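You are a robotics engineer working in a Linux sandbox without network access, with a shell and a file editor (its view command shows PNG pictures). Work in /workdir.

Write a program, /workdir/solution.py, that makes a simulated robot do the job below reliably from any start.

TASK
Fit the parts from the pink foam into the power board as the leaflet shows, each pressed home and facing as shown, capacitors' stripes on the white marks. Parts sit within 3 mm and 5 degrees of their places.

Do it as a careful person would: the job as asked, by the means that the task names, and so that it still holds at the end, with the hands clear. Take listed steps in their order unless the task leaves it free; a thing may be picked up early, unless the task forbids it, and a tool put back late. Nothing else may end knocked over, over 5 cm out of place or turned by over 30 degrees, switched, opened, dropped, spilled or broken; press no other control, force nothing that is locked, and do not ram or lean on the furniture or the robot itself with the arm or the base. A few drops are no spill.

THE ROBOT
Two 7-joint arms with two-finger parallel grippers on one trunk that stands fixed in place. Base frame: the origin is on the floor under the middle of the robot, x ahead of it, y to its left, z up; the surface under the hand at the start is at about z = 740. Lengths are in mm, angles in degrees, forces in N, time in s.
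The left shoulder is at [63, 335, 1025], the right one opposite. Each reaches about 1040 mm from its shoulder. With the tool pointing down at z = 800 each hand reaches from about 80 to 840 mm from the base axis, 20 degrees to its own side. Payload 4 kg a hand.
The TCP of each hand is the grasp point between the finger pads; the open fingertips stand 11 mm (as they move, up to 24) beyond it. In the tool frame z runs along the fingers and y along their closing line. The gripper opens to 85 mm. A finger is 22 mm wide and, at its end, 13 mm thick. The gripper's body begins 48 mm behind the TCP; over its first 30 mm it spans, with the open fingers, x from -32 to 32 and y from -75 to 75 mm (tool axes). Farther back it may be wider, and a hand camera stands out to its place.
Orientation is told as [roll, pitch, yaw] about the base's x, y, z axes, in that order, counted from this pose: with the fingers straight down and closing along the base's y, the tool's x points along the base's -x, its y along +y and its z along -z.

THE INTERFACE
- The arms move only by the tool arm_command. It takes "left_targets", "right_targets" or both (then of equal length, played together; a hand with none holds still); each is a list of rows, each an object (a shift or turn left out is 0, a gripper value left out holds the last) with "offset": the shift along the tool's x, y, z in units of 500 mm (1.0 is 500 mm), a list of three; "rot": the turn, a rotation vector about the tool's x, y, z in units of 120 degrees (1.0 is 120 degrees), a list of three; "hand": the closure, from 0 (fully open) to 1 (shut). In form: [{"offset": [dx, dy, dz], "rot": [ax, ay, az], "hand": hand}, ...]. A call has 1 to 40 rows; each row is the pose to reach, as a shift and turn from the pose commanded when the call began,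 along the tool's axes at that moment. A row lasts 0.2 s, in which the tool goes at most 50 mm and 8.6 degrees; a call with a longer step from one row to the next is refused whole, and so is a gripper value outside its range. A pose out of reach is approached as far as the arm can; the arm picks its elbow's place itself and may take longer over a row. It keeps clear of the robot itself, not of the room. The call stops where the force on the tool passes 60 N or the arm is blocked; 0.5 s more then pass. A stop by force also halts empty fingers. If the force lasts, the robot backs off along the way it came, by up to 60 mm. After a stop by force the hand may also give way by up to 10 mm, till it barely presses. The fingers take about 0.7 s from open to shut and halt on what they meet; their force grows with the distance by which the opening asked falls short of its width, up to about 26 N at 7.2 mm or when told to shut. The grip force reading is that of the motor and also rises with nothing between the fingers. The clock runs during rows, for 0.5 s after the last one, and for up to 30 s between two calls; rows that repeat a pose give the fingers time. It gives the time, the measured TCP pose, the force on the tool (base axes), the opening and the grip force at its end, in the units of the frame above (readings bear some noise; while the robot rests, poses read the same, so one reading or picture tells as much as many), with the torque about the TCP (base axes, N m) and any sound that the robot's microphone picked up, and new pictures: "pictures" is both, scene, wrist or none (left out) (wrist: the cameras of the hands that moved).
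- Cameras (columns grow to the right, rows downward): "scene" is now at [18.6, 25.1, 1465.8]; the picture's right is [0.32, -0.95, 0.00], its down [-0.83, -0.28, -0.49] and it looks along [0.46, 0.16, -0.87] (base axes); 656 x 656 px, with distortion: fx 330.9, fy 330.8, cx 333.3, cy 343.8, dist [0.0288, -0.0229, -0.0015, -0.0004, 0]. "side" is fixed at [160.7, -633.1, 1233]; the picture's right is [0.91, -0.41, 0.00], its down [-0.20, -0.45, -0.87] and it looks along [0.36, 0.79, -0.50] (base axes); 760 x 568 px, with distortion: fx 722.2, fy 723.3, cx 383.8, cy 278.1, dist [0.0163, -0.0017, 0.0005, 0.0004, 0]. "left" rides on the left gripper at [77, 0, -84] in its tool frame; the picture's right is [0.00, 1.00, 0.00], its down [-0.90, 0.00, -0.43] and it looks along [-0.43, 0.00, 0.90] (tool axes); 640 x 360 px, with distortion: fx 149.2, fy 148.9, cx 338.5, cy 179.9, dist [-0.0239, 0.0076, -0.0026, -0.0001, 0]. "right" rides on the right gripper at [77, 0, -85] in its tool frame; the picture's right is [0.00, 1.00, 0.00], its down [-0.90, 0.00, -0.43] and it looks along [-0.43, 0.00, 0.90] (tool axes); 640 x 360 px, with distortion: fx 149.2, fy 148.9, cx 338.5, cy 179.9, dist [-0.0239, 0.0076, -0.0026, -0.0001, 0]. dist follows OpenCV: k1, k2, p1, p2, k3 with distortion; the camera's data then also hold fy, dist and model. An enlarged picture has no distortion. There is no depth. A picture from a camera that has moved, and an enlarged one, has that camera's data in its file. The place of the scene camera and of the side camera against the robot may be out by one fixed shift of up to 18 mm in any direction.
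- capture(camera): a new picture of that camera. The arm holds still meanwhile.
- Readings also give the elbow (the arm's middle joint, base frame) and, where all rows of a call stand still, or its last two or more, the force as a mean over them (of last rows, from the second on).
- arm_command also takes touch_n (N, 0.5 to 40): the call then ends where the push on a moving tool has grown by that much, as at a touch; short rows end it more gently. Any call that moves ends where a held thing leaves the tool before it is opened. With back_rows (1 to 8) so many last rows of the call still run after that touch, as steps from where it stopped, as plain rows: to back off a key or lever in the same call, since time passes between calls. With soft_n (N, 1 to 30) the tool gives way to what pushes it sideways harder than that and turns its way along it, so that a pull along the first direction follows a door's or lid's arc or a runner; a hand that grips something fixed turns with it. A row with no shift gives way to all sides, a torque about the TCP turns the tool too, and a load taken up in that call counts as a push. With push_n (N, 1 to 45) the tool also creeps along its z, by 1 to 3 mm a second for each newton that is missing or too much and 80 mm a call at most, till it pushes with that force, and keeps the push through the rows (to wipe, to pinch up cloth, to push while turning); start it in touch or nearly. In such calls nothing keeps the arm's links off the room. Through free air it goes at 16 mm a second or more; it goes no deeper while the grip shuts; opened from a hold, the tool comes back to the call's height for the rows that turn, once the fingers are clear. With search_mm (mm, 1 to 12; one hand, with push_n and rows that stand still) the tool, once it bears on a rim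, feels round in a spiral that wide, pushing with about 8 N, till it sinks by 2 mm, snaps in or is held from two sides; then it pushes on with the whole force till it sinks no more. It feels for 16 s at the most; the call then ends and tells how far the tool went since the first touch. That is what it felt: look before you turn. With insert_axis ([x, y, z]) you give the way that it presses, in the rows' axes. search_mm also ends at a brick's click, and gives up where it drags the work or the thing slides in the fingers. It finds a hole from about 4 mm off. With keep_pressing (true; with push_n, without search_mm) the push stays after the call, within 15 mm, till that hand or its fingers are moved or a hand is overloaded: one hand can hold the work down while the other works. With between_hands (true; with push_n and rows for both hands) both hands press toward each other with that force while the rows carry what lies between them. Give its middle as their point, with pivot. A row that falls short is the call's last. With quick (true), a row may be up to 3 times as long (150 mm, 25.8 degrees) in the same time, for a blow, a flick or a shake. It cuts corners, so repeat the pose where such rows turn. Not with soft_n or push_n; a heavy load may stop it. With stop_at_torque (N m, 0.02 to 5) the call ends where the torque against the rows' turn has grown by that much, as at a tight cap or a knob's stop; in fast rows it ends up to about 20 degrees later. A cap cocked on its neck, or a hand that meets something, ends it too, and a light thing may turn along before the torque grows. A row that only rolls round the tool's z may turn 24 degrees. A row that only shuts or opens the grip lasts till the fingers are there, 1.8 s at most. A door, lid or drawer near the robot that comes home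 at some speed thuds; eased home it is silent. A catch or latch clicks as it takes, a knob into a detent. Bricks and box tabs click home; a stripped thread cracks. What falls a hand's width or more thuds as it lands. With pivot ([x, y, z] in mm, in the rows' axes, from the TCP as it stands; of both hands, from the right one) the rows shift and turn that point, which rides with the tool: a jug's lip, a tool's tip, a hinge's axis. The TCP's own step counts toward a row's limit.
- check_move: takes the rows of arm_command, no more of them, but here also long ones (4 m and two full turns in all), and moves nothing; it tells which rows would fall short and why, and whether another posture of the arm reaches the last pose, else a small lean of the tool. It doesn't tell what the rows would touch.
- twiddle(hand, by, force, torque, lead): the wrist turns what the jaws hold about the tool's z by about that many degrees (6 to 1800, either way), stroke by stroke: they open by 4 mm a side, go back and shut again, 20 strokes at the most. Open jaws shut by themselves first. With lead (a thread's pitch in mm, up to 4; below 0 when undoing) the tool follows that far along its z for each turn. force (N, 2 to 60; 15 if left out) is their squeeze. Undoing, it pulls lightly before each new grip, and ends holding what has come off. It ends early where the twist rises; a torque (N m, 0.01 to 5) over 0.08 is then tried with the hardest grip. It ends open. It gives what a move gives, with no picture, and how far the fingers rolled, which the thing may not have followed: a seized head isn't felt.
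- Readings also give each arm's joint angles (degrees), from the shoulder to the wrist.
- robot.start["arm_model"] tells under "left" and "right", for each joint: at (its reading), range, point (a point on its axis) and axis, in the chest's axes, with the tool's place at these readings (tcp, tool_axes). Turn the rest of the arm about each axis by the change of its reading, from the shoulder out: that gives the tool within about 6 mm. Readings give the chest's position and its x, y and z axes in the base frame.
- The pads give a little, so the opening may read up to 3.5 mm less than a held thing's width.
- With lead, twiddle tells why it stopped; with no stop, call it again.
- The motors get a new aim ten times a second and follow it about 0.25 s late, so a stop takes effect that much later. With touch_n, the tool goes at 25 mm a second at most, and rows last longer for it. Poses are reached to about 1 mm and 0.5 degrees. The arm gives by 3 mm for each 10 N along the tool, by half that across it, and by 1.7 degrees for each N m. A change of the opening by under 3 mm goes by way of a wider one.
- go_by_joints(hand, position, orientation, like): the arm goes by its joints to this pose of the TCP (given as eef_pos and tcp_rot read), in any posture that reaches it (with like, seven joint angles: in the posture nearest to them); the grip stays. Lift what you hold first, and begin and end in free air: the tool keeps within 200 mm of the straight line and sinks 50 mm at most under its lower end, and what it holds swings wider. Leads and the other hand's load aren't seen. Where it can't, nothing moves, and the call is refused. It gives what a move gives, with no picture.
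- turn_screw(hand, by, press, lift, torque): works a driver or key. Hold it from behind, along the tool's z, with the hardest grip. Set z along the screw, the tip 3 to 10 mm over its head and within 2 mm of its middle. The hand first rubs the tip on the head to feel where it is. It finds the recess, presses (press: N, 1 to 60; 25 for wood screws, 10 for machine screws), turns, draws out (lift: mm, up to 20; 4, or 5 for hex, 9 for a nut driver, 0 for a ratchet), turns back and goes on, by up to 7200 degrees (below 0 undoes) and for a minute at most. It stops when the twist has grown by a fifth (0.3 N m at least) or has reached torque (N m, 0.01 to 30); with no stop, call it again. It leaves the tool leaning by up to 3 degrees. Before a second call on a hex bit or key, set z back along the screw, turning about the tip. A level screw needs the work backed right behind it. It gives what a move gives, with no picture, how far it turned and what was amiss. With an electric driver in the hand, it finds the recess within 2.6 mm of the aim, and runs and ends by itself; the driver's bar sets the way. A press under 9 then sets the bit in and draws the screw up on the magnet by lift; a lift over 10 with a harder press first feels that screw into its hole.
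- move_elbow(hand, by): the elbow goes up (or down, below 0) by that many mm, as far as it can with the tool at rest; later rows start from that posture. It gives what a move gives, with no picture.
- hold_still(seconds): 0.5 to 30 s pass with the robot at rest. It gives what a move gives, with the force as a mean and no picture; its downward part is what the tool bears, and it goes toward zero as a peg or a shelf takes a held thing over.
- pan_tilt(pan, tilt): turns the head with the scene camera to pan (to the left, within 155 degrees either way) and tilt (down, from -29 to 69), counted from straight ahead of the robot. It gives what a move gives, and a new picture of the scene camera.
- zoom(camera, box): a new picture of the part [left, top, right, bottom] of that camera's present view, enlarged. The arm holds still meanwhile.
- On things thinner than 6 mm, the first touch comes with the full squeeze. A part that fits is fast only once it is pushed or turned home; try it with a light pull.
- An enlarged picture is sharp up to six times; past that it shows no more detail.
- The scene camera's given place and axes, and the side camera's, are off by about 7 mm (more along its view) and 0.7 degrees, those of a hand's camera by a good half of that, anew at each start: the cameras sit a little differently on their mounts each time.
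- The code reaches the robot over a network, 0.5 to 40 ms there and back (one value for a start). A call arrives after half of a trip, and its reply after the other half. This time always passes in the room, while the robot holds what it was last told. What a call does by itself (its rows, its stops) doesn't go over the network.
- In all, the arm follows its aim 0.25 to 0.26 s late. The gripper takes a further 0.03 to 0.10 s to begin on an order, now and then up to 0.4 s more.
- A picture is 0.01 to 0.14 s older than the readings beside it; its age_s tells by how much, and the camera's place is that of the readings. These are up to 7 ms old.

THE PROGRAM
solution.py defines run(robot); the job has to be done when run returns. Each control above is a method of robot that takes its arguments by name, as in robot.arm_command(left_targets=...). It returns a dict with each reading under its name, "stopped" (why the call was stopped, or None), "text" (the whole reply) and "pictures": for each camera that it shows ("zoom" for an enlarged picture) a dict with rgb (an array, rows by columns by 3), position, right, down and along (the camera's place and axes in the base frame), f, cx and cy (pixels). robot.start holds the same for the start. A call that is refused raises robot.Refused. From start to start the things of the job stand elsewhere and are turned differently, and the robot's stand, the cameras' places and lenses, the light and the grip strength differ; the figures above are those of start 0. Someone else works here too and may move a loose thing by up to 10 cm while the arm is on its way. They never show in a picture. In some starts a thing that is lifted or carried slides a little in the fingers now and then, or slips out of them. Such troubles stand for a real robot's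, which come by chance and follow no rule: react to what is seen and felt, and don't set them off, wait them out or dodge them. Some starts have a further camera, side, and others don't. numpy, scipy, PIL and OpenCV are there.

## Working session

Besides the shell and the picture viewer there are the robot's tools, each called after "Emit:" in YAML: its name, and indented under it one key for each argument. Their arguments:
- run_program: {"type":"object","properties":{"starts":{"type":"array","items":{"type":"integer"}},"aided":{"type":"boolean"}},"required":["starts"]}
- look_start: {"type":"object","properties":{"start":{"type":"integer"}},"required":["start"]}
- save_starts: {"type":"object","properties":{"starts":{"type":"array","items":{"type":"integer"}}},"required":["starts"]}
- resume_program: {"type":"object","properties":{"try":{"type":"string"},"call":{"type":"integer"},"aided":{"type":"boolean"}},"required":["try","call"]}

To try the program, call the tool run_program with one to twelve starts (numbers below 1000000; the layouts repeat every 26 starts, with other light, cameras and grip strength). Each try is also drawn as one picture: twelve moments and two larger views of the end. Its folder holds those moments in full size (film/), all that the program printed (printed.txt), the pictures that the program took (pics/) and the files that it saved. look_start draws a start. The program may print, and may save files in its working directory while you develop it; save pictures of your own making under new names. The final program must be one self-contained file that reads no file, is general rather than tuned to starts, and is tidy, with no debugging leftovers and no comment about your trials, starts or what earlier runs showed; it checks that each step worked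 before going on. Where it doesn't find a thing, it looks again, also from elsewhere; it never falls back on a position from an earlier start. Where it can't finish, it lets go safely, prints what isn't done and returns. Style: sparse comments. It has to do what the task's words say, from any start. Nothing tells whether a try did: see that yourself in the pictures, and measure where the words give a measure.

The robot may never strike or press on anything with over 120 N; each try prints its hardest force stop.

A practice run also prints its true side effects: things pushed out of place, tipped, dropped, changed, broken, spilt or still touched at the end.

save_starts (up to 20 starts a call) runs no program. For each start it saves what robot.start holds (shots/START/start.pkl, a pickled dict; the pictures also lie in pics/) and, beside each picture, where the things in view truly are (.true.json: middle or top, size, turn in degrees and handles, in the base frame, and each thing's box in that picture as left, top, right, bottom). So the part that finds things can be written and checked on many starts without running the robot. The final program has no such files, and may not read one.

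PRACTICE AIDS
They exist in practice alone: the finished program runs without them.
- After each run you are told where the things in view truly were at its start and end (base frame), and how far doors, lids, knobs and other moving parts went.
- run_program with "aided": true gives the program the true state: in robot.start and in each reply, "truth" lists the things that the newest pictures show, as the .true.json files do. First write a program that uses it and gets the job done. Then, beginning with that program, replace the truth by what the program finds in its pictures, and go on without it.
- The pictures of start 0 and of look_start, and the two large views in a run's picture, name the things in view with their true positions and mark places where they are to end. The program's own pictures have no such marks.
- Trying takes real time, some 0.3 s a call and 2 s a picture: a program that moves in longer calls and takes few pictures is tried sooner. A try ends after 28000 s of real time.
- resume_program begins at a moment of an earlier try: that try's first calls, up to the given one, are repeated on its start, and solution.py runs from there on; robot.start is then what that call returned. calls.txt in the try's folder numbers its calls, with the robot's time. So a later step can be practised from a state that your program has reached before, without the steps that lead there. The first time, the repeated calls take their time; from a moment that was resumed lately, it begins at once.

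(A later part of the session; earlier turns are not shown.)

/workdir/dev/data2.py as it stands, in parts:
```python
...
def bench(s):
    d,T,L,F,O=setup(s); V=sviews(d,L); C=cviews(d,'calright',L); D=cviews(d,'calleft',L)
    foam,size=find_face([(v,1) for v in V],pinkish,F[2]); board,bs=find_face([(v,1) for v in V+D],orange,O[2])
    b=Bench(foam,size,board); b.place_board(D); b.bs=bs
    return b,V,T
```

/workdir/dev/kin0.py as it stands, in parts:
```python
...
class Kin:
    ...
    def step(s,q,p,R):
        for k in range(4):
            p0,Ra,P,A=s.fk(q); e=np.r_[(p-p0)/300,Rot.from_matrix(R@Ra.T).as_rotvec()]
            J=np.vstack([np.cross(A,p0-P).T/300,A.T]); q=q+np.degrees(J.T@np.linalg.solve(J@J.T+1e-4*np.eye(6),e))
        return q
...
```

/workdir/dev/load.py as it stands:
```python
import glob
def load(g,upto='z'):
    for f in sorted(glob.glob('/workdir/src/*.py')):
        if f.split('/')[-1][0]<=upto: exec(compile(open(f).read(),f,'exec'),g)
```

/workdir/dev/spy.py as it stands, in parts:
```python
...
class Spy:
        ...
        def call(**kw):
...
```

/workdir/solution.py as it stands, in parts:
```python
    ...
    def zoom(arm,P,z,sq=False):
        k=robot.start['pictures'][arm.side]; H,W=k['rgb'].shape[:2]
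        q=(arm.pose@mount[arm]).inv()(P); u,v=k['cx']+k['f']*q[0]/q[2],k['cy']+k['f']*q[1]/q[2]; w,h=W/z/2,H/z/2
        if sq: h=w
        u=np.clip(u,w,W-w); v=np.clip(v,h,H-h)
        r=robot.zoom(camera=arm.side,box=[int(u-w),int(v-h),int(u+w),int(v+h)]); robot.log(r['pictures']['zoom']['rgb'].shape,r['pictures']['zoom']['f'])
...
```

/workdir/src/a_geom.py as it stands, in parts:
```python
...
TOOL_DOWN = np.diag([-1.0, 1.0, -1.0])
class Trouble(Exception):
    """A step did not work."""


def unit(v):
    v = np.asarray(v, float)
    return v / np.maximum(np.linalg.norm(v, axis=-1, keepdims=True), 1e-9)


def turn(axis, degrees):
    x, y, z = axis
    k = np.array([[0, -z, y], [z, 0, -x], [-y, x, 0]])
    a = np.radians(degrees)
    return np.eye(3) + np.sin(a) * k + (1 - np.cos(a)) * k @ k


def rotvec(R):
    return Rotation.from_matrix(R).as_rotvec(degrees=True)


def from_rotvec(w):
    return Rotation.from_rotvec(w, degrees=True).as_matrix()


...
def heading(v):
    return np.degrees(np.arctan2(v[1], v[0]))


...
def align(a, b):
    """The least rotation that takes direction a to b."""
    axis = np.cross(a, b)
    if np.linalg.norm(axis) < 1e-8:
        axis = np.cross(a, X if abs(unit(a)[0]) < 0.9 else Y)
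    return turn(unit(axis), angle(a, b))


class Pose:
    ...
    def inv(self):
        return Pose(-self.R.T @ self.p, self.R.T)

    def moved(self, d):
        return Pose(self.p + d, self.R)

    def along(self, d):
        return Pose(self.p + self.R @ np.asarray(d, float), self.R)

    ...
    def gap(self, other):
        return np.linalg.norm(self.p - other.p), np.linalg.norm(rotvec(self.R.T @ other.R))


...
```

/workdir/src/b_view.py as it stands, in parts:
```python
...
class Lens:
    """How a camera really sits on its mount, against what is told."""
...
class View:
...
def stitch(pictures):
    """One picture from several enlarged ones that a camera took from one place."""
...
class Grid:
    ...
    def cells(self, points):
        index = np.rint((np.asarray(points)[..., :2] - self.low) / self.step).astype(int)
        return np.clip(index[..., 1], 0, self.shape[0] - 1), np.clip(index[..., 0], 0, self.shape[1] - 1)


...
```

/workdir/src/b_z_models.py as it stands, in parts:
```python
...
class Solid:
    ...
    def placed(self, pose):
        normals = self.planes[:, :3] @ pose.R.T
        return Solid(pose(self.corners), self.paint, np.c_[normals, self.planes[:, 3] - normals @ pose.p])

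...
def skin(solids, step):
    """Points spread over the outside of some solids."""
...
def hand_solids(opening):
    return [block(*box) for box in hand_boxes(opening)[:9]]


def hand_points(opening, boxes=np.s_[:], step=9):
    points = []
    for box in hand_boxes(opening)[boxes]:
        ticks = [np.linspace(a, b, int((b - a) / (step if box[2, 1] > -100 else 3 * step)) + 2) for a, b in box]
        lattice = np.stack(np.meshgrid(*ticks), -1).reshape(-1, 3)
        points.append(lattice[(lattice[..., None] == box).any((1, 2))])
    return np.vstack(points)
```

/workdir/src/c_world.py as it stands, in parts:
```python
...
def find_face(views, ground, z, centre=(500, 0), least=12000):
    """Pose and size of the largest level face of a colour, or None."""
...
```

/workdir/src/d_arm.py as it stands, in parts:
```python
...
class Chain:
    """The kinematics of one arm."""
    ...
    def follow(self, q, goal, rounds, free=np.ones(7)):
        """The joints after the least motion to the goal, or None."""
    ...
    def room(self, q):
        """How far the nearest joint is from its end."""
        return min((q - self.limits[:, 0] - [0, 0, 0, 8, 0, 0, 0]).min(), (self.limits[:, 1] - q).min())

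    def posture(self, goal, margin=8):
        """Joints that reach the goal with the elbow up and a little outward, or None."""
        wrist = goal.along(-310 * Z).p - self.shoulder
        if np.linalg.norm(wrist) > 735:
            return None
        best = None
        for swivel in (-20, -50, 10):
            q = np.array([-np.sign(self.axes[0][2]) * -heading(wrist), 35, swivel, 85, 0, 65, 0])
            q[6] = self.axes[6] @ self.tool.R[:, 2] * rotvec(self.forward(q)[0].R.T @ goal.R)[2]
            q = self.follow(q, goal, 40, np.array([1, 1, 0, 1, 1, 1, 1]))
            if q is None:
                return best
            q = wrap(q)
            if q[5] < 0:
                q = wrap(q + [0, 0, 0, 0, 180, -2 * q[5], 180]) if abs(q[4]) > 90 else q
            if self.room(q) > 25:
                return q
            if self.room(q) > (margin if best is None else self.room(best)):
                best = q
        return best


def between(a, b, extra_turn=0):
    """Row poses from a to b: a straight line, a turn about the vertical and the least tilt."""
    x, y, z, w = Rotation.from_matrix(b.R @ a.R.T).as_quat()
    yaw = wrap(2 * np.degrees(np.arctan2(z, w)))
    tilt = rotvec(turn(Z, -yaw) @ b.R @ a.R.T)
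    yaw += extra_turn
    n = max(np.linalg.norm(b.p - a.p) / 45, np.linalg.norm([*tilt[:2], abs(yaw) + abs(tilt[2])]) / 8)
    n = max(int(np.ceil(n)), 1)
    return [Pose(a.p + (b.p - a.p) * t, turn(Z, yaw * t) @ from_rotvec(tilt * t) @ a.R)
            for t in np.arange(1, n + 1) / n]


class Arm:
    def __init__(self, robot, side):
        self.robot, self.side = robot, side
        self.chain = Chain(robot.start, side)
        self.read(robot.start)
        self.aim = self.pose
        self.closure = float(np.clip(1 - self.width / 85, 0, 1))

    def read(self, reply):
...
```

```bash
cd /workdir
cp src/d_arm.py dev/old_d_arm.py
python3 - <<'E'
import re
s=open('/workdir/src/d_arm.py').read()
a=s.index("    def posture(self"); b=s.index("def between(")
s=s[:a].rstrip()+"\n\n\n"+s[b:]
a=s.index("class Arm:")
s=s[:a]+'''def lifted(pose, level):
    return pose.moved(max(level - pose.p[2], 0) * Z)


def levelled(pose):
    return Pose(pose.p, align(pose.R[:, 2], -Z) @ pose.R)


class Arm:
    def __init__(self, robot, side):
        self.side, self.chain, self.lens = side, Chain(robot.start, side), Lens()
        self.read(robot.start)
        self.aim, self.opening = self.pose, self.width
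        self.camera = robot.start['pictures'][side]
        self.mount = self.pose.inv() @ View(self.camera, self.lens).told
        self.home = np.array([330, 490 if side == 'left' else -490, 1020])
        self.load = self.hold = None

    def read(self, reply):
        R = Rotation.from_euler('xyz', reply[self.side + '_tcp_rot'], degrees=True).as_matrix()
        self.pose = Pose(reply[self.side + '_eef_pos'], R @ TOOL_DOWN)
        self.q = np.array(reply[self.side + '_joint angles'])
        self.width = reply[self.side + '_width']

    def reaches(self, pose):
        return np.linalg.norm(pose.along(-310 * Z).p - self.chain.shoulder) < 730

    def route(self, stops, start=None, q=None):
        """Row poses through the stops that keep all joints off their ends, and the last joints."""
        q, start, rows = self.q if q is None else q, start or self.aim, []
        for stop in stops:
            for extra in (0, 360, -360) if self.reaches(stop) and start.gap(stop)[1] > 5 else (0,):
                leg, joints = between(start, stop, extra), q
                for pose in leg:
                    before, joints = joints, self.chain.follow(joints, pose, 6)
                    if joints is None or np.abs(joints - before).max() > 30 or \\
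                            self.chain.room(joints) < min(4, self.chain.room(q) - 0.5):
                        break
                else:
                    break
            else:
                return None, None
            rows, q, start = rows + leg + [stop], joints, stop
        return rows, q


class Body:
    """Both arms, and the calls that move them and take their pictures."""

    def __init__(self, robot):
        self.robot, self.bench = robot, None
        self.arms = self.left, self.right = Arm(robot, 'left'), Arm(robot, 'right')

    def note(self, reply):
        for arm in self.arms:
            arm.read(reply)
        return reply

    def play(self, arm, rows, opening=None, **options):
        """Plays row poses. Gives the reply of the last call."""
        if opening is not None:
            arm.opening = min(opening, 85)
        grip = {} if opening is None else {'hand': float(1 - arm.opening / 85)}
        while True:
            steps = list(itertools.takewhile(lambda step: step.gap(Pose())[1] < 165,
                                             (arm.aim.inv() @ pose for pose in rows[:40])))
            targets = [dict(grip, offset=(step.p / 500).tolist(), rot=(rotvec(step.R) / 120).tolist()) for step in steps]
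            reply = self.note(self.robot.arm_command(**{arm.side + '_targets': targets}, **options))
            goal, rows = rows[len(steps) - 1], rows[len(steps):]
            distance, twist = arm.pose.gap(goal)
            astray = bool(reply['stopped']) or distance > 8 or twist > 3
            arm.aim = arm.pose if astray or 'push_n' in options else goal
            if arm.load and (arm.width < 3 or 'left the tool' in (reply['stopped'] or '')):
                arm.load = None
                raise Lost('a part slipped out of the fingers')
            if astray and not options:
                raise Trouble(f"the {arm.side} arm was held up: {reply['stopped']}")
            if astray or not rows:
                return reply

    def line(self, arm, goal, opening=None, step=45, **options):
        """Moves straight to the goal in rows of at most step mm."""
        start, w = arm.aim, rotvec(goal.R @ arm.aim.R.T)
        n = int(np.ceil(max(start.gap(goal)[0] / step, np.linalg.norm(w) / 8, 1)))
        rows = [Pose(start.p + (goal.p - start.p) * t, from_rotvec(w * t) @ start.R) for t in np.arange(1, n + 1) / n]
        return self.play(arm, rows, opening, **options)

    def creep(self, arm, goal, touch=5):
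        """Goes slowly to the goal or to a touch. Gives how far it is short along its way."""
        way = unit(goal.p - arm.aim.p)
        self.line(arm, goal, step=3, touch_n=touch)
        return (goal.p - arm.pose.p) @ way

    def trim(self, arm, goal, tolerance=0.4):
        """Takes out what the friction of the joints leaves over."""
        for _ in range(3):
            error = goal.p - arm.pose.p
            if np.linalg.norm(error) < tolerance:
                break
            self.play(arm, [arm.aim.moved(0.8 * error)])

    def grip(self, arm, opening):
        self.play(arm, [arm.aim], opening)

    def outline(self, arm, opening=None):
        """Points on a hand and its load, in the tool's frame."""
        points = hand_points(max(arm.width, opening or 0))
        return np.vstack([points, arm.hold(arm.load.kind.skin[::15])]) if arm.load else points

    def path(self, arm, goal, start=None, q=None, points=None):
        """Rows to the goal that pass low over everything, and the last joints."""
        if not arm.reaches(goal):
            return None, None
        start, q = start or arm.aim, arm.q if q is None else q
        points, skyline = self.outline(arm) if points is None else points, self.bench.skyline()

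        def leg(a, b, joints):
            rows, end = arm.route([b], a, joints)
            if rows is None:
                return None, None
            swept = np.array([pose(np.vstack([np.zeros(3), points])) for pose in [a] + rows])
            swept = np.vstack([swept[:-1] * (1 - t) + swept[1:] * t for t in (0, 1 / 3, 2 / 3)])
            lack = (skyline[self.bench.grid.cells(swept)] - swept[..., 2]).max(1)
            if lack.max() <= 0:
                return rows, end
            level = (swept[:, 0, 2] + lack)[lack > 0].max()
            return arm.route([lifted(a, level), lifted(b, level), b], a, joints)

        def drawn_in(pose):
            out = (pose.p - arm.chain.shoulder) * [1, 1, 0]
            return levelled(pose).moved(unit(out) * (np.clip(np.linalg.norm(out), 400, 560) - np.linalg.norm(out)))

        for stops in ([goal], [drawn_in(goal), goal], [drawn_in(start), drawn_in(goal), goal]):
            rows, joints = [], q
            for a, b in zip([start] + stops, stops):
                more, joints = leg(a, b if b is goal else lifted(b, max(a.p[2], self.bench.table + 90)), joints) \\
                    if not rows else leg(rows[-1], b if b is goal else lifted(b, rows[-1].p[2]), joints)
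                if more is None:
                    break
                rows += more
            else:
                return rows, joints
        return None, None

    def travel(self, arm, goal, opening=None):
        rows, _ = self.path(arm, goal, points=self.outline(arm, opening))
        if rows is None:
            raise Trouble(f'the {arm.side} arm found no way')
        self.play(arm, rows, opening)

    def raise_elbow(self, arm):
        if abs(arm.q[2]) > 30:
            self.note(self.robot.move_elbow(hand=arm.side, by=200))

    def park(self, arm):
        if np.linalg.norm(arm.aim.p - arm.home) < 20:
            return
        swing = heading(arm.home - arm.chain.shoulder) - heading(arm.aim.along(-310 * Z).p - arm.chain.shoulder)
        for more in (0, 45, -45, 90, -90):
            rows, _ = self.path(arm, Pose(arm.home, turn(Z, swing + more) @ levelled(arm.aim).R))
            if rows:
                self.play(arm, rows)
                return self.raise_elbow(arm)
        raise Trouble(f'the {arm.side} arm found no way back')

    def other(self, arm):
        return self.right if arm is self.left else self.left

    def covers(self):
        return [solid.placed(arm.pose) for arm in self.arms for solid in hand_solids(arm.width)]

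    def enlarge(self, arm, centre, zoom):
        size = np.array(arm.camera['rgb'].shape[1::-1])
        half = size / zoom / 2
        centre = np.clip(np.array([arm.camera['cx'], arm.camera['cy']]) + arm.camera['f'] * np.array(centre), half, size - half)
        box = np.r_[centre - half, centre + half].astype(int).tolist()
        return self.robot.zoom(camera=arm.side, box=box)['pictures']['zoom']

    def look(self, arm, target, zoom=4):
        seen = (arm.pose @ arm.mount).inv()(target)
        return View(self.enlarge(arm, seen[:2] / seen[2], zoom), arm.lens, self.covers())

    def look_wide(self, arm):
        tiles = [self.enlarge(arm, (u, v), 3.2) for v in (-0.75, -0.05) for u in (-0.63, 0.63)]
        return View(stitch(tiles), arm.lens, self.covers())
'''
open('/workdir/src/d_arm.py','w').write(s)
s=open('/workdir/src/a_geom.py').read()
s=s.replace('''    """A step did not work."""
''','''    """A step did not work."""


class Lost(Trouble):
    """A thing is not where it was thought to be."""
''')
open('/workdir/src/a_geom.py','w').write(s)
E
cat > dev/t20.py <<'E'
from data import *
for s in range(26):
    st=pickle.load(open(f'/workdir/shots/{s}/start.pkl','rb'))
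    v=View(st['pictures']['scene'],Lens())
    r=find_face([(v,1)],pinkish,753); b=find_face([(v,1)],orange,770)
    print(s,None if r is None else (r[0].p,r[1]),None if b is None else (b[0].p,b[1]), st['head pan, tilt'])
E
cd dev && OMP_NUM_THREADS=1 python3 t20.py; grep -n "left the tool" -r ../runs/*/log.txt | cut -c1-400 | head
```

```text
0 (array([408., -12., 753.]), array([262., 194.])) (array([419.74, 380.73, 770.  ]), array([248.75, 185.71])) [18.6, 60.6]
1 (array([ 433., -161.,  753.]), array([200., 268.])) (array([518.56, 218.67, 770.  ]), array([256.29, 186.51])) [-3.2, 65.2]
2 (array([ 417., -112.,  753.]), array([266., 196.])) (array([452.42, 264.45, 770.  ]), array([254.19, 182.77])) [2.6, 55.5]
3 (array([437., -73., 753.]), array([196., 264.])) (array([436.94, 312.11, 770.  ]), array([252.93, 184.11])) [6.0, 55.6]
4 (array([ 489., -133.,  753.]), array([276., 200.])) (array([470.02, 289.1 , 770.  ]), array([187.27, 259.17])) [9.9, 68.5]
5 (array([ 444., -151.,  753.]), array([264., 194.])) (array([472.38, 203.85, 770.  ]), array([184.26, 256.55])) [-11.7, 62.2]
6 (array([370.19, -62.09, 753.  ]), array([265.48, 197.33])) (array([373.89, 266.19, 770.  ]), array([184.22, 254.41])) [5.4, 68.8]
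7 (array([379., -59., 753.]), array([264., 196.])) (array([413.63, 307.96, 770.  ]), array([255.2 , 183.82])) [13.2, 68.1]
8 (array([376., -96., 753.]), array([194., 262.])) (array([400.4 , 258.73, 770.  ]), array([184.22, 251.23])) [4.2, 65.7]
9 (array([ 612.29, -174.47,  753.  ]), array([265.82, 199.83])) (array([657.98, 224.96, 770.  ]), array([187.54, 257.72])) [-0.6, 51.3]
10 (array([ 389., -137.,  753.]), array([268., 200.])) (array([361.52, 226.22, 770.  ]), array([256.12, 185.16])) [5.7, 61.0]
11 (array([ 389., -127.,  753.]), array([272., 200.])) (array([368., 247., 770.]), array([258.31, 188.78])) [6.8, 62.3]
12 (array([ 469., -108.,  753.]), array([266., 196.])) (array([477.64, 302.27, 770.  ]), array([183.82, 253.96])) [7.2, 60.3]
13 (array([424.,  -8., 753.]), array([262., 194.])) (array([423., 344., 770.]), array([250., 180.])) [12.7, 60.1]
14 (array([485., -60., 753.]), array([266., 200.])) (array([503.6 , 199.72, 770.  ]), array([187.31, 256.07])) [-4.0, 57.0]
15 (array([480., -18., 753.]), array([262., 194.])) (array([540.55, 273.97, 770.  ]), array([255.23, 180.96])) [4.7, 64.6]
16 (array([ 550.49, -120.17,  753.  ]), array([197.71, 267.95])) (array([533.88, 254.72, 770.  ]), array([254.  , 186.77])) [1.6, 55.9]
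17 (array([440., -66., 753.]), array([262., 202.])) (array([427., 293., 770.]), array([248., 180.])) [9.5, 66.2]
18 (array([418.39, -57.51, 753.  ]), array([196.77, 268.41])) (array([413.05, 261.13, 770.  ]), array([181.93, 253.52])) [4.4, 56.1]
19 (array([546., -78., 753.]), array([266., 202.])) (array([586.05, 323.83, 770.  ]), array([191.25, 259.56])) [8.9, 57.5]
20 (array([ 410., -146.,  753.]), array([266., 198.])) (array([398.31, 201.18, 770.  ]), array([188.67, 257.38])) [4.3, 68.1]
21 (array([ 362., -129.,  753.]), array([264., 194.])) (array([425.43, 284.26, 770.  ]), array([251.16, 182.3 ])) [5.7, 67.6]
22 (array([ 483., -116.,  753.]), array([266., 196.])) (array([495.53, 247.58, 770.  ]), array([254.09, 183.58])) [0.8, 59.9]
23 (array([ 481., -114.,  753.]), array([266., 200.])) (array([512.38, 306.5 , 770.  ]), array([188.97, 256.07])) [5.3, 56.4]
24 (array([ 428., -213.,  753.]), array([264., 202.])) (array([408.81, 130.6 , 770.  ]), array([184.34, 256.07])) [-7.8, 59.5]
25 (array([415., -74., 753.]), array([262., 192.])) (array([456.97, 317.09, 770.  ]), array([183.31, 254.33])) [8.8, 65.6]
../runs/007_start1/log.txt:23:32 move left 7 [443.3 161.4 837. ] err [-0.3  0.9  0.5] [-0.  -0.3  0.2] F [0.2, -1.1, 0.8] T [0.05, -0.02, 0.02] w 0.0 16.5 stopped in row 7 (left hand): the held thing left the tool; the commanded pose is now the measured one 31.5 ['stopped in row 7 (left hand): the held thing left the tool; the commanded pose is now the measured one']
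../runs/007_start1/log.txt:24:33 move left 1 [443.3 161.4 807. ] err [-0.3  0.9 30.4] [-0.  -0.3  0.2] F [-0.6, 0.0, -0.1] T [0.0, -0.02, 0.01] w 0.0 17.0 stopped in row 1 (left hand): the held thing left the tool; the commanded pose is now the measured one 32.2 ['stopped in row 1 (left hand): the held thing left the tool; the commanded pose is now the measured one']
```

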